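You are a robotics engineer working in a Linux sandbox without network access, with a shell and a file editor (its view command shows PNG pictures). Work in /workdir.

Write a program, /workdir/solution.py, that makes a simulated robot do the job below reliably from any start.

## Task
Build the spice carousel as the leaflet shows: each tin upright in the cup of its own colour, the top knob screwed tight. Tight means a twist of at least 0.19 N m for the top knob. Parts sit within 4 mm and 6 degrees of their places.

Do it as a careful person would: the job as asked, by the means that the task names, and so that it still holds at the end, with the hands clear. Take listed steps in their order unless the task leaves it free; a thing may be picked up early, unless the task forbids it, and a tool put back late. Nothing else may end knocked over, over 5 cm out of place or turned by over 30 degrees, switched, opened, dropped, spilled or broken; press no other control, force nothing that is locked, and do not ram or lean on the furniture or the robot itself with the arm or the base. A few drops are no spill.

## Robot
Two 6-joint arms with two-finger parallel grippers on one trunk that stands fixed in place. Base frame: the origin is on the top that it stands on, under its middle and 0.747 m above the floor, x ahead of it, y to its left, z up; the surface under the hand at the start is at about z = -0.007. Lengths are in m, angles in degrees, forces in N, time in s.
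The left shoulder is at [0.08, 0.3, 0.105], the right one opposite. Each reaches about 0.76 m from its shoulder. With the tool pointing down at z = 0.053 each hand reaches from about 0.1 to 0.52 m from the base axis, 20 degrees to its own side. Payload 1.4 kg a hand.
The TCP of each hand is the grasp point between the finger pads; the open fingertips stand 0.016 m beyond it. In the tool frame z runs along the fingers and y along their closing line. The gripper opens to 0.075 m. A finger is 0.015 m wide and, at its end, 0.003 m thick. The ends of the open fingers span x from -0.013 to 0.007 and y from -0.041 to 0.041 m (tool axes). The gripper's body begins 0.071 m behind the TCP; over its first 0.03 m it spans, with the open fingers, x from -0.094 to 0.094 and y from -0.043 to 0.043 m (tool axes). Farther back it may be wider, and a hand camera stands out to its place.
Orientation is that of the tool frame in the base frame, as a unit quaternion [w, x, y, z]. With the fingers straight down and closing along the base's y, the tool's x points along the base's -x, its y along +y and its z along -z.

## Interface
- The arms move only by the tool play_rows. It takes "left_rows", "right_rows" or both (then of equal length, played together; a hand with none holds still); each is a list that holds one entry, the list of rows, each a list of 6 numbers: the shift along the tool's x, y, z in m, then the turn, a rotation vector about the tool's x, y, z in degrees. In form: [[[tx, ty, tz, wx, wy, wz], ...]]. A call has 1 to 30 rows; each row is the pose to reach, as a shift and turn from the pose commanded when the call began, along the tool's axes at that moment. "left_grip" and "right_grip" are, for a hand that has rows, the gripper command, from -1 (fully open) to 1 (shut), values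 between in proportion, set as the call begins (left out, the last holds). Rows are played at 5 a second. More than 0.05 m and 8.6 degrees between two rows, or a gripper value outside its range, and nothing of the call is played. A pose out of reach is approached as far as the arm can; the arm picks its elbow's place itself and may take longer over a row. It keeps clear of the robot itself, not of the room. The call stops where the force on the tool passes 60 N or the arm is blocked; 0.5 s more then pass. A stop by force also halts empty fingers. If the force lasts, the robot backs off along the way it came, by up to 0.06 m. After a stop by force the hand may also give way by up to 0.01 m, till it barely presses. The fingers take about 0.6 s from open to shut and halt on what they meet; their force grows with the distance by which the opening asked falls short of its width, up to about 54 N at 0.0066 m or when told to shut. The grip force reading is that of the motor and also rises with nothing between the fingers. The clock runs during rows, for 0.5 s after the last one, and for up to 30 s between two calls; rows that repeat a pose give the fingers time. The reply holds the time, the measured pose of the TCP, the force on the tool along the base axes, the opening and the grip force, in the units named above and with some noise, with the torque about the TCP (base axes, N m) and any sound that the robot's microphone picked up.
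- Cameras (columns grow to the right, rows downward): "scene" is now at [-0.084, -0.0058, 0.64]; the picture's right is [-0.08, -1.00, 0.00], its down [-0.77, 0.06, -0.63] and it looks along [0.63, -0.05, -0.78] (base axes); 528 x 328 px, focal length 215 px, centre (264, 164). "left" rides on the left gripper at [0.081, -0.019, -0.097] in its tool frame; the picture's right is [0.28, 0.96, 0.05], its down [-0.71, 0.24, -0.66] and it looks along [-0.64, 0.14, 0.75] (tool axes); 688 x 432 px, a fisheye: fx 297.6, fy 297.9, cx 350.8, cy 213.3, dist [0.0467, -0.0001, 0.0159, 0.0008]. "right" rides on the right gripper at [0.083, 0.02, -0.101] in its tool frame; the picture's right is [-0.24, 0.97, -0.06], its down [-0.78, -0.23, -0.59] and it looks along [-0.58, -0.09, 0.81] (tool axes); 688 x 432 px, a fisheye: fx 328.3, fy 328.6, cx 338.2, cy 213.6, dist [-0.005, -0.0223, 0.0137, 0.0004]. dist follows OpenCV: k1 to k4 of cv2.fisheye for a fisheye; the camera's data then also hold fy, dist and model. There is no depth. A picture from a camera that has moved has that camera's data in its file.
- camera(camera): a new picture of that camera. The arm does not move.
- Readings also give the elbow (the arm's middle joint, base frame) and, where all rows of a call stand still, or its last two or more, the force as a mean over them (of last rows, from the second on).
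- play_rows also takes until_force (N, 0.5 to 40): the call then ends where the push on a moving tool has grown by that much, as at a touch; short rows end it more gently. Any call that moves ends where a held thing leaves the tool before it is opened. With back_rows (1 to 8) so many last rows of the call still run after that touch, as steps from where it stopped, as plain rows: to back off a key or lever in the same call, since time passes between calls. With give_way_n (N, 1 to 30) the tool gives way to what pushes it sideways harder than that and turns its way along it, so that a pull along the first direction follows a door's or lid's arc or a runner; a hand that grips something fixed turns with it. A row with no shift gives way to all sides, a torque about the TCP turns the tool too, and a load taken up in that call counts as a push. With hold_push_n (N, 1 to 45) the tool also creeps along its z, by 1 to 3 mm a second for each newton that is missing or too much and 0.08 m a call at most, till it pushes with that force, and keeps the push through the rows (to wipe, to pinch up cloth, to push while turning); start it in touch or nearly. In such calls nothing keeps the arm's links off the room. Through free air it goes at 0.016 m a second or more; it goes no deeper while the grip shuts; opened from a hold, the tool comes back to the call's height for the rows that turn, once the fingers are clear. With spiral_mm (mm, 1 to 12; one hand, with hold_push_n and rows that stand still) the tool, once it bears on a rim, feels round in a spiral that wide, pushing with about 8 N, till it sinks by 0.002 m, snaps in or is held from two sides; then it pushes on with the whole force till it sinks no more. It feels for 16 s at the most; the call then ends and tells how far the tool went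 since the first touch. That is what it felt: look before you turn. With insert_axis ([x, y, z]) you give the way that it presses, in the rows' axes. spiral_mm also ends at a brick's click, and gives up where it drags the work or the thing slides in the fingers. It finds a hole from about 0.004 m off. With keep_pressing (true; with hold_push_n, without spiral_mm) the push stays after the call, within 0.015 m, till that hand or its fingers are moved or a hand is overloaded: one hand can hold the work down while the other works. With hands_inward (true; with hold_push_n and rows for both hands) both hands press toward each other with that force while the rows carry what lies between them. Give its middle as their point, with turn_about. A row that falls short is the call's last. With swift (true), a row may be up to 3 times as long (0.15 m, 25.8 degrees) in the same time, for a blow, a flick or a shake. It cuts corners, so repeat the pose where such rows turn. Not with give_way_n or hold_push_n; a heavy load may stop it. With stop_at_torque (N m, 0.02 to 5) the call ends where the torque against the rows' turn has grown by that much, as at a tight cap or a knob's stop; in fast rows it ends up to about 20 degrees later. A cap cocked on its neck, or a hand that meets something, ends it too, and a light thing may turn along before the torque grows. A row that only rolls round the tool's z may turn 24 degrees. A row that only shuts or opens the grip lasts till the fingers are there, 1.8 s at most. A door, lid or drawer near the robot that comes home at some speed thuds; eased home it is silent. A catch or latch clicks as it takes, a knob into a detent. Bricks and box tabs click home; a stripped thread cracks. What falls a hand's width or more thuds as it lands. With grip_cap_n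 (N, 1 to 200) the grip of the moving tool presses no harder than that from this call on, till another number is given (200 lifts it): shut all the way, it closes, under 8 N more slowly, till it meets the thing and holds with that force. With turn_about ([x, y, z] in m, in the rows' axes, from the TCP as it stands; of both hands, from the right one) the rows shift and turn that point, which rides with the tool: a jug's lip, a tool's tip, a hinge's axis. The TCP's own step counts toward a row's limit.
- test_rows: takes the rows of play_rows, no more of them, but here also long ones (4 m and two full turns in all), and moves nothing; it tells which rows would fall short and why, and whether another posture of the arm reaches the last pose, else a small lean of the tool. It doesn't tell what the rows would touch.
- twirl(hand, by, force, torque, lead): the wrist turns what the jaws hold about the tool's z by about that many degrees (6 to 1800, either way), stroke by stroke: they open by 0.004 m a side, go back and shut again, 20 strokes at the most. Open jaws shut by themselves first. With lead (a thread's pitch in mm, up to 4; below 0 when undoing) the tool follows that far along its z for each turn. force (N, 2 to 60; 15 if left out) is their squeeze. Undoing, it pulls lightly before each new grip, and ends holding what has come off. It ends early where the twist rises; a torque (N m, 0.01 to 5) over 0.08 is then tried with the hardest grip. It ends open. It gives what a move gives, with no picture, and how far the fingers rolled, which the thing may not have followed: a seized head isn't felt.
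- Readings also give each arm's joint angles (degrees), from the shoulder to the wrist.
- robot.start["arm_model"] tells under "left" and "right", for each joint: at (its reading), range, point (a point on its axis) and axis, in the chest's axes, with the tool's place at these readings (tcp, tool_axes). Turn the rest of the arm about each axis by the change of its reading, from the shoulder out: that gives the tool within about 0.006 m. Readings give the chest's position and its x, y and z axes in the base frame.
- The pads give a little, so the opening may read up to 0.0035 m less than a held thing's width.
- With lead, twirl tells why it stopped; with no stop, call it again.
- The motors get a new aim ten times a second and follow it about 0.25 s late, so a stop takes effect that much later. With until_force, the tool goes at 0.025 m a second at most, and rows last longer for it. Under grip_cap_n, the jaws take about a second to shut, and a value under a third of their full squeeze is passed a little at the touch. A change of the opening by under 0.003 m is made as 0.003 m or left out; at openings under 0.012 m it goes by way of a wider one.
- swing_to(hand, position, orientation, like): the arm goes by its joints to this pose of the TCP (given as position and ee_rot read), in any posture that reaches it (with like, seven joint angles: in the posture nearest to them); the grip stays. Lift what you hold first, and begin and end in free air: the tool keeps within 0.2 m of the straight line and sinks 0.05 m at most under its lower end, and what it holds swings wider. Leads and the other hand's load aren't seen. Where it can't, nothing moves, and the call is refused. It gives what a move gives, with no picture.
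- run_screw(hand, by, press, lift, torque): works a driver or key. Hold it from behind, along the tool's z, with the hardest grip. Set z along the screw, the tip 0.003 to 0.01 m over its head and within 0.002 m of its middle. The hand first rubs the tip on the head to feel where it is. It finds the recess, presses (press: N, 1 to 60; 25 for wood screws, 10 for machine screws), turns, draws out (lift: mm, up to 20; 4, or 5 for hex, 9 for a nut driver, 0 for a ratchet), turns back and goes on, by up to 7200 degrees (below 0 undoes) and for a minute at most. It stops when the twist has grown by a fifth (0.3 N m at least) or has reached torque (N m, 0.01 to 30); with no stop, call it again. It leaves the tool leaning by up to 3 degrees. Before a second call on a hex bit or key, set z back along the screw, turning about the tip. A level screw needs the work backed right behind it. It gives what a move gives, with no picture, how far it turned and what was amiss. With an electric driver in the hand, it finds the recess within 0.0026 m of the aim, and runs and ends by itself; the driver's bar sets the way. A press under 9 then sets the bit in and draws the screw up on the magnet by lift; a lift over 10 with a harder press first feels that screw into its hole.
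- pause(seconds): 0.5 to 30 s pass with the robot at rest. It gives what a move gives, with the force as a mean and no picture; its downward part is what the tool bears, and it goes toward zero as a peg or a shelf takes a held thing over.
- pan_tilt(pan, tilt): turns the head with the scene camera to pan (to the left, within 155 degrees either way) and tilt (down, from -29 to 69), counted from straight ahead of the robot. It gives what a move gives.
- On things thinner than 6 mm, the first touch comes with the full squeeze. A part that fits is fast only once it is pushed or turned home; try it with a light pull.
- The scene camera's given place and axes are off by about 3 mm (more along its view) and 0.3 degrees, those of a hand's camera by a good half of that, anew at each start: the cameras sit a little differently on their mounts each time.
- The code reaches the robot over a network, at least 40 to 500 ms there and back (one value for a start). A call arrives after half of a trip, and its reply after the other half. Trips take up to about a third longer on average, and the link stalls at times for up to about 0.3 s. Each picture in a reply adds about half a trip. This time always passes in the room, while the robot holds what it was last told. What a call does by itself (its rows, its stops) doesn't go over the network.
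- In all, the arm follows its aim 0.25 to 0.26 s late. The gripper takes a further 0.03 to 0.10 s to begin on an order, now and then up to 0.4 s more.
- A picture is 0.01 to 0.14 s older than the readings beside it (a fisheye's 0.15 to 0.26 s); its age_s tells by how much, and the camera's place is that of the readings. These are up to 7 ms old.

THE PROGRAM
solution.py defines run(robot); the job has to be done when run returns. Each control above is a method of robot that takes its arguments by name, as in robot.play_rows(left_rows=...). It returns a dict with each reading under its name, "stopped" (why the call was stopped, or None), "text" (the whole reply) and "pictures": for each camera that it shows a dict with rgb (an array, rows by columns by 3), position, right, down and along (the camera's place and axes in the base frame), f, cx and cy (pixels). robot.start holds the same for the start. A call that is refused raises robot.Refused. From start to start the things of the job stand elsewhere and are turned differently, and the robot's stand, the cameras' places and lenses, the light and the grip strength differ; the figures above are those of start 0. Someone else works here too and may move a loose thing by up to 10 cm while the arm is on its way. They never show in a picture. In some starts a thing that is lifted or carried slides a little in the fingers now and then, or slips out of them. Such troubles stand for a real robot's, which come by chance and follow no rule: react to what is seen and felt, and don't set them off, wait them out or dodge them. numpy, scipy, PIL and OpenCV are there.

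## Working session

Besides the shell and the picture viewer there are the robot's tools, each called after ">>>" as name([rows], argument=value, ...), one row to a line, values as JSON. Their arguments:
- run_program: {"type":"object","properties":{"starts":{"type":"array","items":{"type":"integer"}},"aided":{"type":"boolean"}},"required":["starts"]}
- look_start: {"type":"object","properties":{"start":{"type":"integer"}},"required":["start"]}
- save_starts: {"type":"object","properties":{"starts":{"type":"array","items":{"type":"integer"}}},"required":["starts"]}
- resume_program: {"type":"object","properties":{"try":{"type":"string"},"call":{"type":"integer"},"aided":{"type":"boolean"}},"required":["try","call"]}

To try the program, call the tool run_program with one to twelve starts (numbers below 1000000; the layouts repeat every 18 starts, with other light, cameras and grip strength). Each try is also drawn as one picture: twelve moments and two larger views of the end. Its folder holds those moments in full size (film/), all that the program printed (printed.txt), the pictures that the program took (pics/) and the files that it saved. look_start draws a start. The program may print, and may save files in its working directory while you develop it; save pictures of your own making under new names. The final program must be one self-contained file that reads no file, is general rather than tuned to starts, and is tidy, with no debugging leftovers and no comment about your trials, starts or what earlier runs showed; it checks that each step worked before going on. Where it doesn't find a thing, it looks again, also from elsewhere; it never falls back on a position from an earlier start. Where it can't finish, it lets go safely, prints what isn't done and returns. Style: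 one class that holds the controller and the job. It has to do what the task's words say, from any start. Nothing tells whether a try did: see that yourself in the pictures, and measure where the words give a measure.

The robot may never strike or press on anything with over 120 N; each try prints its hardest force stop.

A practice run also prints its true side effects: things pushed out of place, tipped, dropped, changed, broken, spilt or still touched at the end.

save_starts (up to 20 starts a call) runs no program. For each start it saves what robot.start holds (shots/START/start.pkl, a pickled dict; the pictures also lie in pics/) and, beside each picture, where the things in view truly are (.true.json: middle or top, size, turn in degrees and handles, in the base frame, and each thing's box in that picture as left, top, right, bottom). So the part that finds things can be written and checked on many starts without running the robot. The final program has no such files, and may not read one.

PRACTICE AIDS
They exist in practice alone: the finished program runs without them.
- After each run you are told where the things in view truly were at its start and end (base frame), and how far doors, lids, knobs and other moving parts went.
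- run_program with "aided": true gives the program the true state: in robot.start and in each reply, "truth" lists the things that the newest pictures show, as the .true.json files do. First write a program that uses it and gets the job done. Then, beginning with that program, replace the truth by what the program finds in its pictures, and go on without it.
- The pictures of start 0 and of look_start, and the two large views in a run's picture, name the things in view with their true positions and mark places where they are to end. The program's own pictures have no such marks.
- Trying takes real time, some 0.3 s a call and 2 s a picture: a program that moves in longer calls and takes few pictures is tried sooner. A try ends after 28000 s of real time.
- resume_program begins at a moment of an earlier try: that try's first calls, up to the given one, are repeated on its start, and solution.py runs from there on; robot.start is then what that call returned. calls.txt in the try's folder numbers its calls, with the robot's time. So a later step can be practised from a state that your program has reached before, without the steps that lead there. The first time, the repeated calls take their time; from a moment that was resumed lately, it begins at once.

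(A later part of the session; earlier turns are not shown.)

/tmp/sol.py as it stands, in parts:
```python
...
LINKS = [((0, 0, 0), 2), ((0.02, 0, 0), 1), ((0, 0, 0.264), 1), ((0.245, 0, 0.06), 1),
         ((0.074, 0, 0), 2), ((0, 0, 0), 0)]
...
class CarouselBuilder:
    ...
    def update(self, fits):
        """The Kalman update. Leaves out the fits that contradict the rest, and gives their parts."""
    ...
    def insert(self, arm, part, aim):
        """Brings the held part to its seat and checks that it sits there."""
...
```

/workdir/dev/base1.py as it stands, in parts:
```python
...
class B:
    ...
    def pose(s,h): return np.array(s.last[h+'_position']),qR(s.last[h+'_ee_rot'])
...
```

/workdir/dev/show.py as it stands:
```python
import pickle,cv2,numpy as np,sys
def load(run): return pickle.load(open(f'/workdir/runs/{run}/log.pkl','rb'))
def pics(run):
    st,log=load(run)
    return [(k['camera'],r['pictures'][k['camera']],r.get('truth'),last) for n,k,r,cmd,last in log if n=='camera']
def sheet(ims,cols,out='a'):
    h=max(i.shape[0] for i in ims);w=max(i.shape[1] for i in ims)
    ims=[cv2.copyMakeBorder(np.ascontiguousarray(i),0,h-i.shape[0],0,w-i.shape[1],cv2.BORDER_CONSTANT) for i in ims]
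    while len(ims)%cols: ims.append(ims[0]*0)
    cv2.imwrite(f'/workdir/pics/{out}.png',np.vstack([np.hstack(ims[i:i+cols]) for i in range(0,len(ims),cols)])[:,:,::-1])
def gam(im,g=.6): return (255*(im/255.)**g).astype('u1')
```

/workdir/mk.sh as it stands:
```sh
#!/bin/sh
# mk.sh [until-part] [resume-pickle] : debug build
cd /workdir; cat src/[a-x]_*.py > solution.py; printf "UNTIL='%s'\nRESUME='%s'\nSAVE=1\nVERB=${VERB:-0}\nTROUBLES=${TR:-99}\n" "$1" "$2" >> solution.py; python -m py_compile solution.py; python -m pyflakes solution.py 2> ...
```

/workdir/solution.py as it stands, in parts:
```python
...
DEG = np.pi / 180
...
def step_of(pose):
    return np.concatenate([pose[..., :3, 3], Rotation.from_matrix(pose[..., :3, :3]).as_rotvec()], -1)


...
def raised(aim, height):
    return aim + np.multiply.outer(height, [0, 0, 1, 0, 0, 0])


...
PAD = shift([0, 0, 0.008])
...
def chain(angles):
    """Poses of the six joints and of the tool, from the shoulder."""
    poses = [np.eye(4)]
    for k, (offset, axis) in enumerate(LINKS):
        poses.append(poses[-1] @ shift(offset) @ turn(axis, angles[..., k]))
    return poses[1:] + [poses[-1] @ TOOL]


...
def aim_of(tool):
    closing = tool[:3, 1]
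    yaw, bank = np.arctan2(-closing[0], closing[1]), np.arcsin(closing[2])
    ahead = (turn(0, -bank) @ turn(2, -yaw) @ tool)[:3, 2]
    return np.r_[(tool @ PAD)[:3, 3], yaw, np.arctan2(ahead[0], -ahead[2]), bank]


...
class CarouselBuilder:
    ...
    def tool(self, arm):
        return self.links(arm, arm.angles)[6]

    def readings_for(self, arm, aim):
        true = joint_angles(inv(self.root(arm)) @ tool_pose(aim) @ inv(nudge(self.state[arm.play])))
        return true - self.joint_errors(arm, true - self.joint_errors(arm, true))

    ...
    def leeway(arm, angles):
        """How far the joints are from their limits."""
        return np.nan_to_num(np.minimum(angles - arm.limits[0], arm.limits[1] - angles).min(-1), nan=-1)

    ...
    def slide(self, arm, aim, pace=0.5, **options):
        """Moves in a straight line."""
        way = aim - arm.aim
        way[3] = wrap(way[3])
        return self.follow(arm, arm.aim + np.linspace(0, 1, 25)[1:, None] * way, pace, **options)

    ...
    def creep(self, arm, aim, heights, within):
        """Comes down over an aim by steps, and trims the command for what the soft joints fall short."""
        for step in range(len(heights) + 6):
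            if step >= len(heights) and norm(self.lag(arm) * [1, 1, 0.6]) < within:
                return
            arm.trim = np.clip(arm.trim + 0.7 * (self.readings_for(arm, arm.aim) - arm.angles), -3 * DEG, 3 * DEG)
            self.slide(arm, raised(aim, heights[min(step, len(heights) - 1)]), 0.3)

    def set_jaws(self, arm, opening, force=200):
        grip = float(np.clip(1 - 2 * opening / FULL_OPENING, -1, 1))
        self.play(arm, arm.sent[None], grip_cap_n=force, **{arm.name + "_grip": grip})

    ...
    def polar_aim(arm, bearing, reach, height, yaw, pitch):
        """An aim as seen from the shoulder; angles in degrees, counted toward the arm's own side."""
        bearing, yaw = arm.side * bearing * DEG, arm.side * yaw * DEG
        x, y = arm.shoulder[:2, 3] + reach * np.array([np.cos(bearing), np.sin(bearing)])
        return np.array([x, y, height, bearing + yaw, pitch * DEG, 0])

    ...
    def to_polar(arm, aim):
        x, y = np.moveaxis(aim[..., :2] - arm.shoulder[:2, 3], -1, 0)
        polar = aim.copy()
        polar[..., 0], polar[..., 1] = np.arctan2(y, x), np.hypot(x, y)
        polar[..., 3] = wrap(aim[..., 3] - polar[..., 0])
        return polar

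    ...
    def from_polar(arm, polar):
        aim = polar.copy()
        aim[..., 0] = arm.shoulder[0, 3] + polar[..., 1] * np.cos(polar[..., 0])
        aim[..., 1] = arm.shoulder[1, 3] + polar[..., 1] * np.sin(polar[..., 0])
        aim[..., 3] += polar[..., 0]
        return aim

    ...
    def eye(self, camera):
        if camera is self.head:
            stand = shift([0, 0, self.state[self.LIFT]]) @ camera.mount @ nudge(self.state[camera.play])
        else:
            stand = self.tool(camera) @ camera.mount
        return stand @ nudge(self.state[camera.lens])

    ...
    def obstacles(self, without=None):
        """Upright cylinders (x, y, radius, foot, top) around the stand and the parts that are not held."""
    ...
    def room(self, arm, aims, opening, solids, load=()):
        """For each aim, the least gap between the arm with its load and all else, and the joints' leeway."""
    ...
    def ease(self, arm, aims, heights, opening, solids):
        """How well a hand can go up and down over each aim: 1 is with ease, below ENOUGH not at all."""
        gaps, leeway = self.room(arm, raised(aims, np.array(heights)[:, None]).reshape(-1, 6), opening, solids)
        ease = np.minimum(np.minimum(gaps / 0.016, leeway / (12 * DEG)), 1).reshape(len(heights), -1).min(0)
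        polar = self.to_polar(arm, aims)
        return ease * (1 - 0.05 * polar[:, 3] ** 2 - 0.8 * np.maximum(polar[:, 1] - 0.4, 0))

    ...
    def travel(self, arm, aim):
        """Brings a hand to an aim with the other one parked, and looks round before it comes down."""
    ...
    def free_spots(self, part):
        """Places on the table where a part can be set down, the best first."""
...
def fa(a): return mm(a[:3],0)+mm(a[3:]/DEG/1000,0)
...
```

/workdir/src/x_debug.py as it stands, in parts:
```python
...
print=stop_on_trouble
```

View /workdir/start0/pics/000_scene.png

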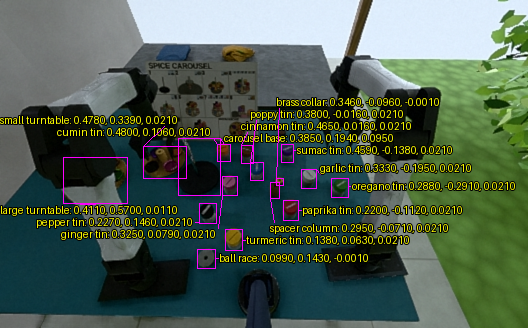

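```bash
cd /workdir && python - <<'E'
import pickle
L=pickle.load(open('runs/024_start54/log.pkl','rb'))
for i in (55,57,58): print(i,L[i][0],L[i][2]['text'][:1500],'\n')
E
cat dev/off.py; python - <<'E'
import pickle,sys
sys.path.insert(0,'/workdir/dev')
d=pickle.load(open('/workdir/runs/024_start56/st0043.pkl','rb'))
for n,p in d['parts'].items(): print(n,(p.pose[:3,3]*1000).round(0))
E
```

```text
55 play_rows time: 115.4
left_position: [0.1064, 0.1572, 0.0819]
left_ee_rot: [0.23, 0.417, 0.873, -0.102]
left_ft_force: [-1.2, -1.0, 0.9]
left_torque: [-0.01, 0.01, 0.05]
left_gripper_width: 0.061
left_gripper_force: 0.1
left_joint angles: [80.9, -46.0, 0.0, 143.6, 57.0, 104.7, 26.6]
left_elbow: [0.0332, 0.4679, 0.2879]
right_position: [-0.233, -0.669, 0.2428]
right_ee_rot: [0.171, 0.823, 0.417, -0.346]
right_ft_force: [-0.3, -0.1, 0.8]
right_torque: [-0.01, -0.04, 0.01]
right_gripper_width: 0.075
right_gripper_force: 0.1
right_joint angles: [-128.8, 16.1, 0.0, 68.2, 50.3, 88.5, -2.0]
right_elbow: [0.0022, -0.3731, 0.3589]
left joints allow a turn about the tool's z of: [0.0, -60.0]
chest position: [-0.0, 0.0, 0.1048]
chest axes: [[1.0, 0.0, 0.0], [0.0, 1.0, 0.0], [0.0, 0.0, 1.0]]
head pan, tilt: [6.1, 56.1] 

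57 play_rows time: 117.1
left_position: [0.106, 0.1615, 0.0711]
left_ee_rot: [0.225, 0.42, 0.873, -0.102]
left_ft_force: [-0.5, 0.1, -0.3]
left_torque: [-0.01, 0.01, 0.0]
left_gripper_width: 0.061
left_gripper_force: 0.0
left_joint angles: [80.1, -47.2, 0.0, 146.3, 55.6, 103.9, 25.6]
left_elbow: [0.0299, 0.471, 0.2838]
left hand out of reach, approached as far as the arm can: row 3 (row 3: the arm would meet the robot's body; short by 0.011 m and 0.0 degrees)
right_position: [-0.233, -0.669, 0.2428]
right_ee_rot: [0.171, 0.823, 0.417, -0.346]
right_ft_force: [-0.8, -0.2, 0.9]
right_torque: [0.03, 0.0, 0.01]
right_gripper_width: 0.075
right_gripper_force: 0.0
right_joint angles: [-128.8, 16.1, 0.0, 68.2, 50.3, 88.5, -2.0]
right_elbow: [0.0022, -0.3731, 0.3589]
left joints allow a turn about the tool's z of: [0.0, -40.0]
chest position: [-0.0, 0.0, 0.1048]
chest axes: [[1.0, 0.0, 0.0], [0.0, 1.0, 0.0], [0.0, 0.0, 1.0]]
head pan, tilt: [6.1, 56.1] 

58 swing_to time: 118.0
left_position: [0.1061, 0.1615, 0.0712]
left_ee_rot: [0.226, 0.42, 0.873, -0.103]
left_ft_force: [-0.6, -0.6, 0.6]
left_torque: [0.02, -0.02, 0.01]
left_gripper_width: 0.061
left_gripper_force: 0.0
left_joint angles: [80.0, -47.2, 0.0, 146.3, 55.6, 103.9, 25.5]
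left_elbow: [0.0299, 0.471, 0.2838]
right_position: [-0.233, -0.669, 0.2428]
right_ee_rot: [0.171, 0.823, 0.417, -0.346]
right_ft_force: [0.2, -0.4, 0.7]
right_torque: [0.0, -0.04, 0.01]
right_gripper_width: 0.075
right_gripper_force: 0.0
right_joint angles: [-128.8, 16.1, 0.0, 68.2, 50.3, 88.5, -2.0]
right_elbow: [0.0022, -0.3731, 0.3589]
chest position: [-0.0, 0.0, 0.1048]
chest axes: [[1.0, 0.0, 0.0], [0.0, 1.0, 0.0], [0.0, 0.0, 1.0]]
head pan, tilt: [6.1, 56.1] 

import sys,pickle,cv2,glob,time,numpy as np
sys.path.insert(0,'/workdir/dev')
from show import sheet,gam
np.set_printoptions(suppress=True,linewidth=200,precision=3)
SRC=''.join(open(f).read() for f in sorted(glob.glob('/workdir/src/[a-w]_*.py')))
import os;open('/tmp/sol%d'%os.getpid(),'w').write(SRC);os.rename('/tmp/sol%d'%os.getpid(),'/tmp/sol.py');sys.path.insert(0,'/tmp');sys.dont_write_bytecode=True
import sol as S
from sol import *
class Replay:
    Refused=KeyError
    def __init__(s,run):
        s.d='/workdir/runs/'+run; s.log=pickle.load(open(s.d+'/log.pkl','rb')); s.i=0
        s.cams=[i for i,l in enumerate(s.log) if l[0]=='camera']; s.files=sorted(glob.glob(s.d+'/pics/*.png'),key=lambda f:int(f.split('/')[-1].split('_')[0]))[-len(s.cams):]; s.start=s.get(0) if os.path.exists(s.d+'/pics/000_left.png') else None
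    def get(s,i):
        r=dict(s.log[i][2]); r['pictures']={k:{**v,'rgb':cv2.imread(s.files[s.cams.index(i)] if i else f'{s.d}/pics/000_{k}.png')[:,:,::-1]} for k,v in r['pictures'].items()}; return r
    def camera(s,camera): return s.get(s.i)
    def view(s,b,i):
        s.i=i; j=i
        while 'left_position' not in s.log[j][2]: j-=1
        b.read(s.log[j][2]); c=s.log[i][1]['camera']
        return b.picture({'scene':b.head,'left':b.left,'right':b.right}[c])
    def truth(s,upto=10**9):
        T={}
        for l in s.log[::-1]+s.log[:upto+1]:
            for t in l[2].get('truth') or []: T[short(t['name'])]=t
        T.pop('leaflet',0); return T
def short(n): return {'carousel base':'base','spacer column':'spacer','brass collar':'collar','top knob':'knob'}.get(n,n.replace(' tin',''))
def draw(b,v,k=2,balls=False,g=.7):
    im=cv2.resize(gam(v.rgb,g),None,fx=k,fy=k,interpolation=cv2.INTER_CUBIC)
    for p in b.known():
        P=b.edges_of(v,p)[0]; m=v.match.get(p.name)
        for u in pixels(v,P): cv2.circle(im,tuple((((u+.5)*k-.5)*16).astype(int).tolist()),16,(255,255,0) if m is None else (0,255,255) if m>b.MATCH else (255,0,0),-1,cv2.LINE_AA,4)
    if balls:
        for B in v.balls:
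            d=norm(B[:3]-v.pose[:3,3])
            if d>B[3]*1.5: cv2.circle(im,tuple((pixels(v,B[:3])*k).clip(-9999,9999).astype(int).tolist()),int(k*B[3]/d*v.picture['f']),(255,0,255))
    return im
paprika [387. -84.   0.]
turmeric [395.  52.   0.]
oregano [311.   3.   0.]
cinnamon [ 303. -356.    0.]
poppy [221. -48.   0.]
garlic [ 551. -149.    0.]
cumin [111.  12.   0.]
sumac [ 248. -116.    0.]
pepper [ 108. -150.    0.]
ginger [ 471. -260.    0.]
base [326. 166.   0.]
ball race [139. 358.   0.]
large turntable [303. 606.   0.]
small turntable [404. 362.   0.]
spacer [ 454. -191.    0.]
collar [461. -69.   0.]
knob [ 353. -167.    0.]
```

```bash
cd /workdir && cat dev/v.py; python dev/lg.py 017_20 0 200; python dev/v.py 024_56 1 2; python - <<'E'
import json,glob
for s in range(36):
    T={}
    for f in glob.glob(f'/workdir/shots/{s}/pics/*.true.json'):
        d=json.load(open(f))
        for t in (d if isinstance(d,list) else d.get('things',d)): T[t['name']]=t
    print(s,T.get('ball race',{}).get('centre'),T.get('carousel base',{}).get('centre'))
E
```

```text
# v.py run n1 n2 ... : sheet of the n-th camera pictures (optional crop x0,y0,x1,y1,scale)
import sys,glob,cv2
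from show import *
a=sys.argv[2:]; crop=[float(x) for x in a.pop().split(',')] if ',' in a[-1] else None
ims=[]
for run in sys.argv[1].split('+'):
  F=sorted([f for f in glob.glob('/workdir/runs/%s/pics/*.png'%run.replace('_','_start')) if '/000_' not in f],key=lambda f:int(f.split('/')[-1].split('_')[0]))
  for n in a:
    im=gam(cv2.imread(F[int(n)-(int(n)>0)])[:,:,::-1],.7)
    if crop: im=cv2.resize(im[int(crop[1]):int(crop[3]),int(crop[0]):int(crop[2])],None,fx=crop[4],fy=crop[4],interpolation=cv2.INTER_CUBIC if crop[4]>1 else cv2.INTER_AREA)
    ims.append(im)
sheet(ims,max(1,min(len(ims),1400//ims[0].shape[1])))
=== 017_20 inspR tg(r paprika T) inspR <24 low right {'garlic': 0.16, 'small turntable': 0.32} of 16> inspR <26 low scene {'sumac': 0.31} of 15> tg(s sumac F) <28 low right {'oregano': 0.34, 'large turntable': 0.4} of 13> inspL tg(l paprika T) inspL <37 low scene {'poppy': 0.21, 'large turntable': 0.32} of 13> inspL <43 low left {'ginger': 0.0, 'small turntable': 0.0, 'spacer': 0.0} of 13>
43 pick left ball race (141 360 12)(-30 -30 0) <46 low scene {'ball race': 0.35} of 17> <48 low left {'small turntable': 0.41} of 4> s.90#17 <48 it found no way there; nothing moved>
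49 pick left ball race (141 360 12)(-30 -30 0) s.93#19 s.92#20 <60 set_down left ball race> s.79#22 c2(-128 183)t2 s.90#23 inspL
81 pick left ball race (200 350 12)(70 38 0) s.88#29 s.77#30 | 92 ins(328 169 30)(-30 38 -0) s.81#32 c4(1 1)t0 d8 d12~ d12~ d12~ d12~ <116 low left {'base': 0.37} of 8> tg(l ball F) s-1.00#33 off(0.0 0.0 -0.0)0.0 <116 the ball race can't be seen in its place>
117 pick right ball race (328 169 31)(60 54 0) <123 low scene {'ball race': 0.13} of 16> <125 low right {'base': 0.0} of 3> tg(r ball F) s-1.00#35 off(0.0 0.0 -0.0)0.0 <125 the ball race is not where it was> <132 low scene {'ball race': -0.07} of 17> tg(s ball T) <132 glance: moved; unknown []> <134 low scene {'ball race': 0.42} of 16> tg(s ball F)
135 pick left ball race (516 238 12)(-10 32 0) <141 low left {'ball race': 0.11} of 1> tg(l ball F) s.11#40 <141 the ball race is not where it was> <147 low scene {'ball race': -0.03} of 17> tg(s ball T) <147 glance: moved; unknown []>
150 pick left ball race (514 241 12)(-10 32 0) <154 low scene {'ball race': 0.37} of 17> tg(s ball T) <154 glance: moved; unknown []> <154 something has been moved>
154 pick left ball race (512 230 12)(-20 38 0) <157 low scene {'ball race': 0.42} of 17> tg(s ball T) <159 low left {'ball race': 0.13} of 2> tg(l ball F) s.13#46 <159 the ball race is not where it was> <165 low scene {'ball race': -0.09} of 17> tg(s ball T) <165 glance: moved; unknown []> <165 Not done: ball race, large turntable, paprika, cinnamon, turmeric, poppy, oregano, garlic, spacer, small turntable, cumin, pepper, sumac, ginger, coll> <165 END real 271 sim 377 cpu 14>
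0 [0.099, 0.143, -0.001] [0.385, 0.194, 0.095]
1 [0.469, 0.22, -0.003] [0.284, 0.168, 0.097]
2 None [0.326, 0.165, 0.096]
3 [0.359, 0.007, 0.002] [0.227, 0.171, 0.093]
4 [0.191, 0.282, 0.004] [0.305, 0.115, 0.096]
5 [0.482, 0.056, 0.0] [0.177, 0.093, 0.095]
6 [0.509, 0.23, 0.004] [0.288, 0.184, 0.099]
7 [0.458, 0.27, 0.006] [0.234, 0.164, 0.108]
8 [0.452, 0.187, 0.005] [0.324, 0.216, 0.104]
9 [0.284, 0.365, 0.006] [0.263, 0.21, 0.107]
10 [0.51, -0.114, -0.002] [0.17, 0.018, 0.096]
11 [0.513, 0.041, -0.003] [0.272, 0.117, 0.092]
12 [0.393, -0.251, 0.004] [0.291, 0.127, 0.101]
13 [0.219, 0.283, 0.0] [0.336, 0.189, 0.089]
14 [0.095, 0.171, 0.003] [0.276, 0.157, 0.102]
15 [0.411, 0.178, -0.002] [0.241, 0.351, 0.092]
16 [0.196, 0.317, -0.004] [0.312, 0.181, 0.088]
17 [0.462, 0.069, -0.002] [0.171, 0.121, 0.097]
18 [0.099, 0.143, -0.001] [0.385, 0.194, 0.095]
19 [0.469, 0.22, -0.003] [0.284, 0.168, 0.097]
20 None [0.326, 0.165, 0.096]
21 [0.359, 0.007, 0.002] [0.227, 0.171, 0.093]
22 [0.191, 0.282, 0.004] [0.305, 0.115, 0.096]
23 [0.482, 0.056, 0.0] [0.177, 0.093, 0.095]
24 [0.509, 0.23, 0.004] [0.288, 0.184, 0.099]
25 [0.458, 0.27, 0.006] [0.234, 0.164, 0.108]
26 [0.452, 0.187, 0.005] [0.324, 0.216, 0.104]
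27 [0.284, 0.365, 0.006] [0.263, 0.21, 0.107]
28 [0.51, -0.114, -0.002] [0.17, 0.018, 0.096]
29 [0.513, 0.041, -0.003] [0.272, 0.117, 0.092]
30 [0.393, -0.251, 0.004] [0.291, 0.127, 0.101]
31 [0.219, 0.283, 0.0] [0.336, 0.189, 0.089]
32 [0.095, 0.171, 0.003] [0.276, 0.157, 0.102]
33 [0.411, 0.178, -0.002] [0.241, 0.351, 0.092]
34 [0.196, 0.317, -0.004] [0.312, 0.181, 0.088]
35 [0.462, 0.069, -0.002] [0.171, 0.121, 0.097]
```

View /workdir/pics/a.png

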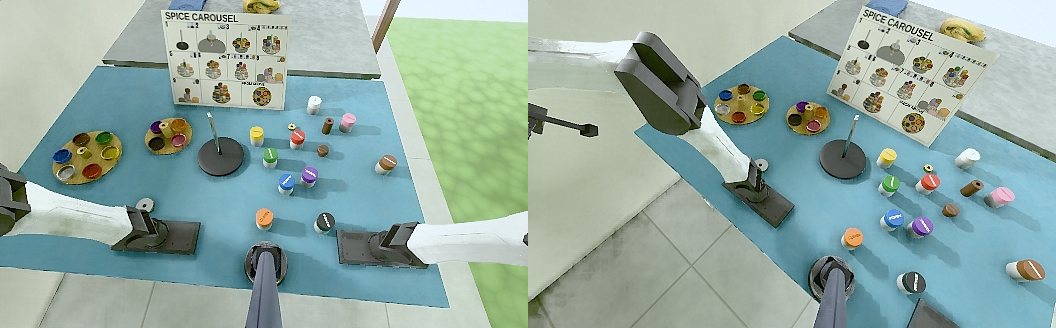

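```bash
cd /workdir && sh mk.sh "" /workdir/runs/024_start54/st0043.pkl && cat >> solution.py <<'E'
def build(s):
    rng=np.random.default_rng(1); out=[]; K=np.array([80,80,80,40,15,15.])
    # self-collision map
    arm=s.left; s.travel(arm,s.polar_aim(arm,0,.3,.22,0,35)); T=[]
    n=0
    while n<260:
        b=rng.uniform(-110,60); r=rng.uniform(.09,.2) if rng.random()<.6 or b>-50 else rng.uniform(.15,.35)
        aim=s.polar_aim(arm,b,r,.012,rng.uniform(-110,110),rng.uniform(-40,55))
        P=s.to_polar(arm,np.array([arm.aim,raised(aim,.13),aim]))
        path=s.from_polar(arm,np.vstack([np.linspace(P[0],P[1],17)[1:],np.linspace(P[1],P[2],14)[1:]]))
        q=s.readings_for(arm,path)
        if s.leeway(arm,q).min()<DEG: continue
        g=s.room(arm,path,arm.opening,s.obstacles()[:7])[0].min()
        if not -.02<g<.04: continue
        rows=step_of(inv(chain(arm.sent)[6])@chain(q)[6]); rows[:,3:]/=DEG
        try: r=s.robot.test_rows(left_rows=[rows.tolist()])
        except s.robot.Refused as e: print(e); n+=1; continue
        T.append((path,q,r['text'])); n+=1
    pickle.dump(T,open('T.pkl','wb'))
    arm=s.right; spots=s.free_spots(s.parts['collar'])
    n=0
    while n<6:
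        arm=s.arms[n//3]
        p=spots[rng.integers(len(spots))]; b=np.arctan2(*(p-arm.shoulder[:3,3])[1::-1])
        aim=np.r_[p[:2],.006,b+rng.uniform(-60,60)*DEG,rng.uniform(30,55)*DEG,0]
        if s.ease(arm,aim[None],(0,.07),.03,s.obstacles())[0]<.8: continue
        s.set_jaws(arm,.02); s.travel(arm,raised(aim,.07)); s.creep(arm,aim,(.03,.012,.005),.002); s.slide(arm,aim,.2); t0=arm.trim.copy()
        q=s.readings_for(arm,aim); J=((chain(q+1e-4*np.eye(6))[6]@PAD)[:,2,3]-(chain(q)[6]@PAD)[2,3])/1e-4
        for F in (0,6,12,18,24,12,0):
            arm.trim=t0-F*J/K
            try: s.slide(arm,aim,.4)
            except RuntimeError as e: print(e); break
            out.append((n,F,arm.sent,arm.angles,s.reply[arm.name+'_ft_force'],s.reply[arm.name+'_torque']))
            print(n,fa(aim),F,fa(aim_of(s.tool(arm))),s.reply[arm.name+'_ft_force'],s.reply[arm.name+'_torque'])
        s.slide(arm,raised(aim,.07)); n+=1
    pickle.dump(out,open('K.pkl','wb'))
CarouselBuilder.build=build
E
```

```text
(no output)
```

>>> resume_program(try="024_start54", call=43)

```text
start 54: the program ran to its end; ended at 336 s after 134 calls; force stops 0; side effects: none; picture: runs/029_start54/film.png
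truly, at the start (base frame, m): carousel base middle [0.385, 0.194, 0.095], turned -108.0 degrees; ball race middle [0.099, 0.143, -0.001], turned -8.0 degrees; paprika tin middle [0.22, -0.112, 0.021], turned 116.0 degrees; turmeric tin middle [0.138, 0.063, 0.021], turned 134.0 degrees; oregano tin middle [0.288, -0.291, 0.021], turned -60.0 degrees; cinnamon tin middle [0.465, 0.016, 0.021], turned 67.0 degrees; poppy tin middle [0.38, -0.016, 0.021], turned 176.0 degrees; garlic tin middle [0.333, -0.195, 0.021], turned 26.0 degrees; large turntable middle [0.411, 0.57, 0.011], turned 119.0 degrees; cumin tin middle [0.48, 0.106, 0.021], turned 108.0 degrees; sumac tin middle [0.459, -0.138, 0.021], turned -69.0 degrees; pepper tin middle [0.227, 0.146, 0.021], turned 146.0 degrees; ginger tin middle [0.325, 0.079, 0.021], turned 144.0 degrees; small turntable middle [0.478, 0.339, 0.021], turned -92.0 degrees; spacer column middle [0.295, -0.071, 0.021], turned 151.0 degrees; brass collar middle [0.346, -0.096, -0.001], turned 178.0 degrees
truly, at the end (base frame, m): carousel base middle [0.392, 0.191, 0.095], turned -108.0 degrees; ball race middle [0.392, 0.191, 0.124], turned 5.0 degrees; paprika tin middle [0.22, -0.112, 0.021], turned 116.0 degrees; turmeric tin middle [0.138, 0.063, 0.021], turned 134.0 degrees; oregano tin middle [0.288, -0.291, 0.021], turned -60.0 degrees; cinnamon tin middle [0.465, 0.016, 0.021], turned 67.0 degrees; poppy tin middle [0.38, -0.016, 0.021], turned 176.0 degrees; garlic tin middle [0.333, -0.195, 0.021], turned 26.0 degrees; large turntable middle [0.411, 0.57, 0.011], turned 119.0 degrees; cumin tin middle [0.48, 0.106, 0.021], turned 108.0 degrees; sumac tin middle [0.459, -0.138, 0.021], turned -69.0 degrees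; pepper tin middle [0.227, 0.146, 0.021], turned 146.0 degrees; ginger tin middle [0.325, 0.079, 0.021], turned 144.0 degrees; small turntable middle [0.478, 0.339, 0.021], turned -92.0 degrees; spacer column middle [0.295, -0.071, 0.021], turned 151.0 degrees; brass collar middle [0.346, -0.096, -0.001], turned 178.0 degrees
```

```bash
cd /workdir && ls -la runs/029_start54 | head -30; tail -5 solution.py; cat runs/029_start54/out.txt | cut -c1-200 | head -70; head -5 runs/029_start54/calls.txt; tail -3 runs/029_start54/calls.txt; cat runs/029_start54/printed.txt | tail -5
```

```text
total 7504
drwxr-xr-x  4 agent agent    4096 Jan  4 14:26 .
drwxr-xr-x 51 agent agent    4096 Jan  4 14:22 ..
-rw-r--r--  1 agent agent    3599 Jan  1  1970 calls.txt
drwxr-xr-x  2 agent agent    4096 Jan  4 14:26 film
-rw-r--r--  1 agent agent 1695299 Jan  1  1970 film.png
-rw-r--r--  1 agent agent  269847 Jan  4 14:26 log.pkl
-rw-r--r--  1 agent agent    5612 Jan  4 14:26 out.txt
drwxr-xr-x  2 agent agent    4096 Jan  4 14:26 pics
-rw-r--r--  1 agent agent       0 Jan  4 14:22 printed.txt
-rw-r--r--  1 agent agent   82116 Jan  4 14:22 solution.py
-rw-r--r--  1 agent agent  465788 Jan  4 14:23 st0000.pkl
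-rw-r--r--  1 agent agent  465825 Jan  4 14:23 st0008.pkl
-rw-r--r--  1 agent agent  466092 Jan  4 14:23 st0015.pkl
-rw-r--r--  1 agent agent  466093 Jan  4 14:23 st0022.pkl
-rw-r--r--  1 agent agent  466093 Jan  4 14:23 st0029.pkl
-rw-r--r--  1 agent agent  466092 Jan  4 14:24 st0036.pkl
-rw-r--r--  1 agent agent  466093 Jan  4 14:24 st0043.pkl
-rw-r--r--  1 agent agent  466093 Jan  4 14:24 st0053.pkl
-rw-r--r--  1 agent agent  466093 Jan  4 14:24 st0064.pkl
-rw-r--r--  1 agent agent  466094 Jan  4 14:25 st0086.pkl
-rw-r--r--  1 agent agent  466094 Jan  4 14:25 st0104.pkl
-rw-r--r--  1 agent agent  466096 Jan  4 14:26 st0132.pkl
UNTIL=''
RESUME='/workdir/runs/024_start54/st0043.pkl'
SAVE=1
VERB=0
TROUBLES=99
   0    0 STEP ball race size 0.984 cpu 0
   0    0  inspect left (383 198 108)
   8  108   base  size 0.984
   8  108 STEP ball race size 0.984 cpu 2
   8  108  pick left ball race (98 146 12)(-50 32 0)
  13  115   spot ball r 0.86 #6  
Trying again: a pose was out of reach
  15  118 STEP ball race size 0.984 cpu 2
  15  118  pick left ball race (98 147 12)(-50 32 0)
  20  124   spot ball r 0.87 #8  
Trying again: a pose was out of reach
  22  126 STEP ball race size 0.984 cpu 2
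  22  126  pick left ball race (98 147 12)(-50 32 0)
  27  132   spot ball r 0.84 #10  
Trying again: a pose was out of reach
  29  135 STEP ball race size 0.983 cpu 3
  29  135  pick left ball race (98 147 12)(-50 32 0)
  34  141   spot ball r 0.85 #12  
Trying again: a pose was out of reach
  36  143 STEP ball race size 0.983 cpu 3
  36  143  pick left ball race (98 147 12)(-50 32 0)
  41  149   spot ball r 0.85 #14  
Trying again: a pose was out of reach
  43  151 STEP ball race size 0.983 cpu 4
  43  151  pick left ball race (98 147 12)(-40 38 0)
  48  157   spot ball r 0.89 #16  
  50  160   spot ball r 0.79 #17  
Trying again: a pose was out of reach
  53  164 STEP ball race size 0.983 cpu 4
  53  164  pick left ball race (98 147 12)(-40 32 0)
  58  170   spot ball r 0.87 #19  
  60  172   spot ball r 0.82 #20  
  64  180   held w (-1.6) lag (-2.7 1.6 -6.0)
  64  180 STEP ball race size 0.983 cpu 5
  64  180  insert left ball race (383 198 29)(0 32 0)
  68  186   spot ball r 0.88 #22  (-0 -0 11)(-0 31 1)
  77  197   creep 9 lag (-1.5 0.4 -0.8) 
  78  199    h (174.4) depth (8.9) lag (-0.5 0.7 0.1) F [1.4, -0.8, 0.4]
  79  200    h (173.3) depth (10.1) lag (-0.2 0.4 10.9) F [-0.4, -0.6, 5.0]
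  79  200    wiggle
  80  204    h (173.3) depth (10.1) lag (-0.1 -0.1 10.9) F [-2.5, 1.0, 1.4]
  80  204    wiggle
  81  209    h (173.1) depth (10.3) lag (-0.3 -0.7 10.7) F [-1.7, 0.1, 1.9]
  81  209    wiggle
  82  213    h (173.1) depth (10.3) lag (-0.2 -0.9 10.7) F [-2.9, 0.0, 2.9]
  82  213    wiggle
  83  217    h (173.1) depth (10.2) lag (-0.2 -0.7 10.7) F [-1.3, 0.8, 2.4]
  83  217    wiggle
  84  222    h (173.0) depth (10.3) lag (-0.3 -0.9 10.7) F [-1.0, 0.4, 2.9]
  84  222    wiggle
  85  226    h (173.1) depth (10.3) lag (-0.1 -0.8 10.7) F [-0.9, 1.0, 2.3]
Trying again: the ball race catches on its way down
  86  228 STEP ball race size 0.983 cpu 5
  86  228  insert left ball race (383 198 29)(-10 31 1)
  90  231   spot ball r 0.88 #24  (-1 -0 11)(-0 32 1)
  95  237   creep 5 lag (0.4 0.2 -0.1) 
  96  239    h (174.7) depth (8.7) lag (0.0 0.1 0.3) F [-0.2, 0.3, -0.3]
  97  241    h (172.9) depth (10.5) lag (-0.2 -0.4 10.5) F [-0.7, -0.5, 2.9]
  97  241    wiggle
  98  245    h (172.8) depth (10.6) lag (-0.1 -0.7 10.4) F [-1.1, -0.3, 3.7]
  98  245    wiggle
  99  249    h (172.8) depth (10.5) lag (-0.0 -0.7 10.4) F [-2.1, 1.3, 4.4]
  99  249    wiggle
 100  254    h (172.7) depth (10.6) lag (0.0 -0.8 10.4) F [-1.8, 1.3, 1.9]
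 100  254    wiggle
 101  258    h (173.1) depth (10.3) lag (-0.0 -0.8 10.7) F [-2.2, 0.8, 3.0]
 101  258    wiggle
 102  262    h (173.0) depth (10.3) lag (0.1 -0.4 10.6) F [-1.0, 1.2, 3.2]
 102  262    wiggle
 103  266    h (173.0) depth (10.4) lag (0.2 -0.6 10.6) F [-3.8, 1.7, 1.9]
1 0.8 s swing_to
2 3.5 s play_rows
3 4.3 s swing_to
4 7.0 s play_rows
5 11.5 s play_rows
175 324.5 s play_rows
176 331.0 s play_rows
177 335.6 s play_rows
```

```bash
cd /workdir && sed -i 's/; python -m pyflakes solution.py 2>\/dev\/null//' mk.sh && cat > dev/exp1.py <<'E'
def build(s):
    rng=np.random.default_rng(1); out=[]; K=np.array([80,80,80,40,15,15.])
    arm=s.left; s.travel(arm,s.polar_aim(arm,0,.3,.22,0,35)); T=[]
    n=0
    while n<260:
        b=rng.uniform(-110,60); r=rng.uniform(.09,.2) if rng.random()<.6 or b>-50 else rng.uniform(.15,.35)
        aim=s.polar_aim(arm,b,r,.012,rng.uniform(-110,110),rng.uniform(-40,55))
        P=s.to_polar(arm,np.array([arm.aim,raised(aim,.13),aim]))
        path=s.from_polar(arm,np.vstack([np.linspace(P[0],P[1],17)[1:],np.linspace(P[1],P[2],14)[1:]]))
        q=s.readings_for(arm,path)
        if s.leeway(arm,q).min()<DEG: continue
        g=s.room(arm,path,arm.opening,s.obstacles()[:7])[0].min()
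        if not -.02<g<.04: continue
        rows=step_of(inv(chain(arm.sent)[6])@chain(q)[6]); rows[:,3:]/=DEG
        try: r=s.robot.test_rows(left_rows=[rows.tolist()])
        except s.robot.Refused as e: print(e); n+=1; continue
        T.append((path,q,r['text'])); n+=1
    pickle.dump(T,open('T.pkl','wb'))
    arm=s.right; spots=s.free_spots(s.parts['collar'])
    n=0
    while n<6:
        arm=s.arms[n//3]
        p=spots[rng.integers(len(spots))]; b=np.arctan2(*(p-arm.shoulder[:3,3])[1::-1])
        aim=np.r_[p[:2],.006,b+rng.uniform(-60,60)*DEG,rng.uniform(30,55)*DEG,0]
        if s.ease(arm,aim[None],(0,.07),.03,s.obstacles())[0]<.8: continue
        s.set_jaws(arm,.02); s.travel(arm,raised(aim,.07)); s.creep(arm,aim,(.03,.012,.005),.002); s.slide(arm,aim,.2); t0=arm.trim.copy()
        q=s.readings_for(arm,aim); J=((chain(q+1e-4*np.eye(6))[6]@PAD)[:,2,3]-(chain(q)[6]@PAD)[2,3])/1e-4
        for F in (0,6,12,18,24,12,0):
            arm.trim=t0-F*J/K
            try: s.slide(arm,aim,.4)
            except RuntimeError as e: print(e); break
            out.append((n,F,arm.sent,arm.angles,s.reply[arm.name+'_ft_force'],s.reply[arm.name+'_torque']))
            print(n,fa(aim),F,fa(aim_of(s.tool(arm))),s.reply[arm.name+'_ft_force'],s.reply[arm.name+'_torque'])
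        s.slide(arm,raised(aim,.07)); n+=1
    pickle.dump(out,open('K.pkl','wb'))
CarouselBuilder.build=build
E
sh mk.sh "" /workdir/runs/024_start54/st0043.pkl; cat dev/exp1.py >> solution.py; tail -1 solution.py
```

```text
CarouselBuilder.build=build
```

>>> resume_program(try="024_start54", call=43)

```text
start 54: the program ran to its end; ended at 320 s after 361 calls; force stops 0; side effects: none; picture: runs/030_start54/film.png
truly, at the start (base frame, m): carousel base middle [0.385, 0.194, 0.095], turned -108.0 degrees; ball race middle [0.099, 0.143, -0.001], turned -8.0 degrees; paprika tin middle [0.22, -0.112, 0.021], turned 116.0 degrees; turmeric tin middle [0.138, 0.063, 0.021], turned 134.0 degrees; oregano tin middle [0.288, -0.291, 0.021], turned -60.0 degrees; cinnamon tin middle [0.465, 0.016, 0.021], turned 67.0 degrees; poppy tin middle [0.38, -0.016, 0.021], turned 176.0 degrees; garlic tin middle [0.333, -0.195, 0.021], turned 26.0 degrees; large turntable middle [0.411, 0.57, 0.011], turned 119.0 degrees; cumin tin middle [0.48, 0.106, 0.021], turned 108.0 degrees; sumac tin middle [0.459, -0.138, 0.021], turned -69.0 degrees; pepper tin middle [0.227, 0.146, 0.021], turned 146.0 degrees; ginger tin middle [0.325, 0.079, 0.021], turned 144.0 degrees; small turntable middle [0.478, 0.339, 0.021], turned -92.0 degrees; spacer column middle [0.295, -0.071, 0.021], turned 151.0 degrees; brass collar middle [0.346, -0.096, -0.001], turned 178.0 degrees
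truly, at the end (base frame, m): carousel base middle [0.385, 0.194, 0.095], turned -108.0 degrees; ball race middle [0.099, 0.143, -0.001], turned -8.0 degrees; paprika tin middle [0.22, -0.112, 0.021], turned 116.0 degrees; turmeric tin middle [0.138, 0.063, 0.021], turned 134.0 degrees; oregano tin middle [0.288, -0.291, 0.021], turned -60.0 degrees; cinnamon tin middle [0.465, 0.016, 0.021], turned 67.0 degrees; poppy tin middle [0.38, -0.016, 0.021], turned 176.0 degrees; garlic tin middle [0.333, -0.195, 0.021], turned 26.0 degrees; large turntable middle [0.411, 0.57, 0.011], turned 119.0 degrees; cumin tin middle [0.48, 0.106, 0.021], turned 108.0 degrees; sumac tin middle [0.459, -0.138, 0.021], turned -69.0 degrees; pepper tin middle [0.227, 0.146, 0.021], turned 146.0 degrees; ginger tin middle [0.325, 0.079, 0.021], turned 144.0 degrees; small turntable middle [0.478, 0.339, 0.021], turned -92.0 degrees; spacer column middle [0.295, -0.071, 0.021], turned 151.0 degrees; brass collar middle [0.346, -0.096, -0.001], turned 178.0 degrees
```

```bash
cd /workdir && cut -c1-160 runs/030_start54/out.txt | head -60; python - <<'E'
import pickle
T=pickle.load(open('/workdir/runs/030_start54/T.pkl','rb'))
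print(len(T),sum('meet' in t[2] for t in T))
for t in T[:6]: print(t[2][:500])
E
```

```text
0 (260 510 6)(21 36 0) 0 (260 510 7)(21 35 -0) [-3.1, -2.0, 5.1] [0.04, -0.02, 0.01]
0 (260 510 6)(21 36 0) 6 (260 509 7)(21 36 -0) [-3.6, -1.5, 10.4] [-0.15, -0.05, -0.1]
0 (260 510 6)(21 36 0) 12 (260 509 6)(21 36 -0) [-6.4, -3.8, 20.6] [-0.09, -0.07, -0.09]
0 (260 510 6)(21 36 0) 18 (259 508 3)(21 35 -1) [-6.0, -4.1, 23.5] [-0.09, -0.05, -0.02]
0 (260 510 6)(21 36 0) 24 (259 507 2)(22 36 -1) [-8.7, -6.2, 30.8] [-0.09, -0.11, -0.02]
0 (260 510 6)(21 36 0) 12 (259 509 4)(21 36 -0) [-5.9, -2.9, 17.8] [-0.13, -0.09, 0.01]
0 (260 510 6)(21 36 0) 0 (260 510 8)(21 36 -0) [-1.7, -2.6, 2.8] [0.05, -0.01, 0.0]
1 (240 510 6)(29 40 0) 0 (239 510 7)(30 39 0) [-2.9, -1.0, 4.8] [0.0, -0.05, -0.02]
1 (240 510 6)(29 40 0) 6 (239 509 7)(30 40 -0) [-4.3, -3.6, 12.4] [-0.05, -0.04, -0.03]
1 (240 510 6)(29 40 0) 12 (239 508 5)(30 40 -0) [-6.2, -2.9, 18.8] [-0.14, -0.11, -0.09]
1 (240 510 6)(29 40 0) 18 (239 507 3)(30 40 -1) [-9.7, -6.6, 25.1] [0.02, -0.1, -0.09]
a pose was out of reach
2 (320 370 6)(62 38 0) 0 (319 371 8)(62 38 1) [-2.7, -0.4, 5.0] [-0.07, -0.05, -0.03]
2 (320 370 6)(62 38 0) 6 (319 370 7)(62 38 1) [-3.3, -0.4, 10.7] [-0.05, -0.09, -0.02]
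2 (320 370 6)(62 38 0) 12 (319 369 7)(62 38 1) [-4.2, -1.5, 17.3] [-0.08, -0.19, -0.01]
2 (320 370 6)(62 38 0) 18 (318 370 4)(62 38 1) [-3.7, -2.8, 21.7] [-0.14, -0.27, -0.07]
2 (320 370 6)(62 38 0) 24 (315 370 2)(62 38 1) [-5.7, -3.6, 27.7] [0.01, -0.18, 0.11]
2 (320 370 6)(62 38 0) 12 (318 370 7)(62 39 0) [-4.1, -3.7, 18.2] [0.0, -0.06, 0.01]
2 (320 370 6)(62 38 0) 0 (319 372 8)(62 39 0) [-1.3, -1.0, 6.0] [-0.03, -0.07, -0.01]
3 (560 -270 6)(2 33 0) 0 (560 -270 9)(2 33 0) [-2.3, -0.4, 3.9] [-0.01, 0.01, 0.02]
3 (560 -270 6)(2 33 0) 6 (559 -271 7)(2 33 -0) [-3.9, 1.1, 9.0] [-0.05, 0.02, -0.06]
3 (560 -270 6)(2 33 0) 12 (559 -270 6)(2 33 -0) [-5.6, -0.4, 14.2] [-0.01, 0.03, 0.06]
3 (560 -270 6)(2 33 0) 18 (558 -270 4)(2 33 -0) [-8.4, -1.1, 22.6] [-0.02, 0.05, -0.01]
3 (560 -270 6)(2 33 0) 24 (555 -271 -3)(2 32 -0) [-8.6, -0.8, 27.1] [0.01, -0.03, 0.07]
3 (560 -270 6)(2 33 0) 12 (559 -270 6)(2 33 -0) [-5.8, -0.9, 15.7] [0.0, 0.03, 0.04]
3 (560 -270 6)(2 33 0) 0 (560 -270 9)(2 33 -0) [-2.3, -0.3, 3.2] [0.0, 0.03, 0.02]
4 (180 -30 6)(97 34 0) 0 (180 -30 9)(96 34 0) [-0.4, -1.3, 4.0] [-0.04, 0.01, 0.06]
4 (180 -30 6)(97 34 0) 6 (180 -30 8)(96 34 -0) [-0.2, -2.1, 8.9] [-0.08, 0.12, -0.02]
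4 (180 -30 6)(97 34 0) 12 (179 -31 7)(96 34 0) [0.4, -4.4, 17.6] [-0.08, 0.19, 0.08]
4 (180 -30 6)(97 34 0) 18 (179 -32 4)(97 34 1) [-1.3, -5.8, 21.7] [-0.01, 0.25, 0.08]
4 (180 -30 6)(97 34 0) 24 (178 -34 2)(97 34 1) [-0.7, -9.0, 29.0] [-0.03, 0.25, 0.23]
4 (180 -30 6)(97 34 0) 12 (180 -31 7)(96 35 0) [-1.8, -4.4, 18.5] [-0.1, 0.12, 0.01]
4 (180 -30 6)(97 34 0) 0 (180 -29 8)(97 34 0) [-0.8, -2.1, 3.0] [-0.02, 0.08, 0.0]
5 (500 -350 6)(48 41 0) 0 (500 -350 9)(48 41 -0) [-1.7, -1.2, 4.4] [0.01, 0.08, 0.02]
5 (500 -350 6)(48 41 0) 6 (499 -350 8)(47 41 0) [-3.3, -1.4, 8.9] [0.04, 0.08, 0.07]
5 (500 -350 6)(48 41 0) 12 (499 -351 7)(47 41 0) [-4.9, -1.8, 14.8] [-0.06, -0.03, -0.01]
5 (500 -350 6)(48 41 0) 18 (498 -351 5)(47 41 0) [-5.9, -1.3, 21.9] [-0.08, -0.11, 0.09]
5 (500 -350 6)(48 41 0) 24 (496 -351 1)(47 41 1) [-5.4, -2.3, 26.5] [0.06, -0.05, 0.24]
5 (500 -350 6)(48 41 0) 12 (499 -351 6)(47 42 0) [-5.3, -2.2, 15.1] [-0.03, -0.12, 0.0]
5 (500 -350 6)(48 41 0) 0 (500 -350 9)(47 42 0) [-2.1, -1.2, 4.2] [-0.01, 0.0, 0.0]
END real 135 sim 320 cpu 4
260 94
every row is in reach
every row is in reach
every row is in reach
left hand would fall short: row 27, 28, 29 (row 27: the arm would meet the robot's body; short by 0.012 m and 0.0 degrees; no clear posture reaches the last pose from here; it does with the tool turned by [3.0, 14.0, -4.0] degrees about the base axes)
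every row is in reach
left hand would fall short: row 22, 23, 24, 25, 26, 27, 28, 29 (row 22: the arm would meet the robot's body; short by 0.011 m and 0.0 degrees; no clear posture reaches the last pose from here; it does with the tool turned by [-6.0, 12.0, -7.0] degrees about the base axes)
```

```bash
cd /workdir/dev && cat > k2.py <<'E'
from off import *
import re
D=pickle.load(open('/workdir/runs/030_start54/K.pkl','rb'))
E=[];T=[]
for n,F,sent,q,f,m in D:
    P=chain(q); tcp=P[6][:3,3]
    tau=[P[k][:3,LINKS[k][1]]@(np.cross(tcp-P[k][:3,3],f)+m) for k in range(6)]
    E.append(np.r_[n,q-sent]);T.append(tau)
E=np.array(E);T=np.array(T)
for k in range(6):
    A=np.c_[E[:,k+1],E[:,0,None]==np.arange(6)]
    c=np.linalg.lstsq(A,T[:,k],rcond=None)[0]; print(k,c.round(2),(A@c-T[:,k]).std().round(3),T[:,k].std().round(2))
T=pickle.load(open('/workdir/runs/030_start54/T.pkl','rb'))
s=CarouselBuilder.__new__(CarouselBuilder); s.__dict__.update(pickle.load(open('/workdir/runs/024_start54/st0043.pkl','rb'))); arm=s.left
from collections import Counter
print(Counter(re.sub(r'[\d.]+','',x) for t in T for x in re.findall(r'row \d+: ([^;]*)',t[2])))
Q=[];Y=[];A=[]
for path,q,txt in T:
    m=re.search(r'short: row (\d+)',txt); k=int(m[1]) if m else 99
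    for i in range(12,min(k,29)): Q.append(q[i]);A.append(path[i]);Y.append(i==k-1)
Q=np.array(Q);Y=np.array(Y);A=np.array(A)
g=s.room(arm,A,arm.opening,s.obstacles()[:7])[0]
print(np.percentile(g[Y]*1000,[0,10,25,50,75,90,100]),np.percentile(g[~Y]*1000,[0,1,5,10,25]))
pickle.dump((Q,Y,A),open('/tmp/qya.pkl','wb'))
P=s.to_polar(arm,A)
for i in np.where(Y&(g>0.003))[0][:40]: print((P[i]*[57.3,1000,1000,57.3,57.3,0]).round(0),(Q[i]/DEG).round(0),round(g[i]*1000))
E
OMP_NUM_THREADS=1 python k2.py
```

```text
0 [31.6   0.21  0.43 -0.07 -0.03 -0.09 -0.63] 0.231 0.49
1 [78.06 -0.14 -0.06 -0.29 -0.14  0.42 -0.25] 0.294 2.83
2 [71.42  0.01 -0.27 -0.06 -0.23 -0.33 -0.24] 0.454 1.81
3 [ 8.47  0.16 -0.04  0.04  0.11 -0.06 -0.06] 0.144 0.26
4 [10.47  0.    0.04  0.08  0.03  0.07  0.02] 0.1 0.47
5 [ 2.96 -0.07  0.01  0.05 -0.01  0.08  0.02] 0.049 0.08
Counter({"the arm would meet the robot's body": 94})
[-17.067   1.926   4.581   8.492  13.617  18.846  25.352] [-19.216  -3.213  10.433  17.595  29.348]
[-84. 188.  32. -17.  16.   0.] [-80. -21.  52.  47.  -8.  21.] 5
[-66. 118.  82.  58.  26.   0.] [-77. -42.  50.  75.  23. -66.] 14
[-14. 177.  42.  23.  42.   0.] [-30. -49.  68.  39.  24. -30.] 23
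[ -6. 111.  32.  38.  14.   0.] [ -6. -38.  60.  61.   8. -36.] 15
[-63. 151.  42.  -0.   0.   0.] [-60. -13.  45.  61.  -2.   4.] 7
[-18. 171.  12. -20.   6.   0.] [-20. -11.  50.  49.  -3.  19.] 6
[-83. 121.  92.  24.  39.   0.] [-102.  -64.   56.   69.   24.  -35.] 7
[ 16. 185.  52. -28.  27.   0.] [ 21. -32.  55.  47. -15.  32.] 6
[ 60. 142.  42.  28.  25.   0.] [ 47. -43.  60.  56.  17. -36.] 12
[-15. 198. 102. -25.  44.   0.] [  2. -43.  54.  47. -28.  34.] 8
[ -5. 128.  62.  17.  22.   0.] [ -9. -44.  56.  61.   7. -18.] 5
[-84. 184. 102.  24.  53.   0.] [-105.  -59.   61.   48.   33.  -31.] 19
[-84. 165.  22.  63.  12.   0.] [-78. -21.  54.  54.   8. -55.] 8
[ -1. 161.  22.  37.  41.   0.] [-26. -42.  69.  44.  35. -53.] 13
[-53. 123.  62. -39.   4.   0.] [-57. -27.  48.  68.  -4.  36.] 14
[-93. 129.  72.  55.  29.   0.] [-106.  -44.   53.   71.   25.  -65.] 14
[-78.  98.  72.  30.  20.   0.] [-76. -51.  54.  72.   7. -26.] 13
[-44. 162.  92.  14.  33.   0.] [-47. -47.  53.  56.   8. -13.] 6
[-108.  156.  112.   17.   38.    0.] [-113.  -57.   52.   61.   12.  -17.] 8
[-98. 179.  22. -60.  41.   0.] [-67. -20.  57.  56. -43.  92.] 15
[ -7. 147.  32.  25.  28.   0.] [-15. -43.  64.  49.  14. -29.] 12
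[-98. 161.  52.  18.  19.   0.] [-94. -35.  54.  54.   3. -13.] 8
[-35. 198. 142. -19.  54.   0.] [-12. -53.  53.  47. -34.  29.] 4
[ 54. 141. 102.  16.  40.   0.] [ 29. -58.  54.  64.  25. -32.] 7
[-15. 165.  52. -15.   9.   0.] [-16. -19.  46.  58.  -3.  15.] 9
[-15. 164. 102. -25.  32.   0.] [ -4. -41.  48.  60. -18.  33.] 7
[-77.  94.  92.  37.  23.   0.] [-79. -52.  50.  77.  12. -36.] 11
[-24. 147. 102. -37.  44.   0.] [  8. -46.  52.  69. -41.  64.] 6
[-25. 159.  52.  19.  27.   0.] [-29. -40.  58.  50.  10. -20.] 7
[-22. 109.  82. -41.  27.   0.] [ -4. -47.  52.  74. -24.  57.] 13
[ -5. 110.  82. -45.  25.   0.] [  8. -45.  51.  73. -21.  56.] 13
[ 46. 141.  22.  40.  31.   0.] [ 24. -41.  65.  54.  28. -57.] 8
[-29. 128.  62. -50.  26.   0.] [-13. -39.  54.  67. -24.  64.] 17
[-46. 158.  42.   1.   3.   0.] [-44. -14.  45.  59.  -1.   3.] 12
[-17. 135.  52.  40.  39.   0.] [-45. -47.  62.  62.  35. -62.] 12
[ -8. 117. 102.  28.  47.   0.] [-54. -57.  55.  80.  44. -67.] 14
[ 43. 127.  42. -43.  14.   0.] [ 38. -35.  56.  61.  -9.  40.] 4
[-27. 176. 102.  11.  37.   0.] [-31. -47.  52.  52.   8. -11.] 8
[ 58. 153.  12.  53.   9.   0.] [ 59. -22.  56.  52.   8. -50.] 4
[-96. 162.  32.  49.  23.   0.] [-99. -33.  58.  53.  16. -49.] 10
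```

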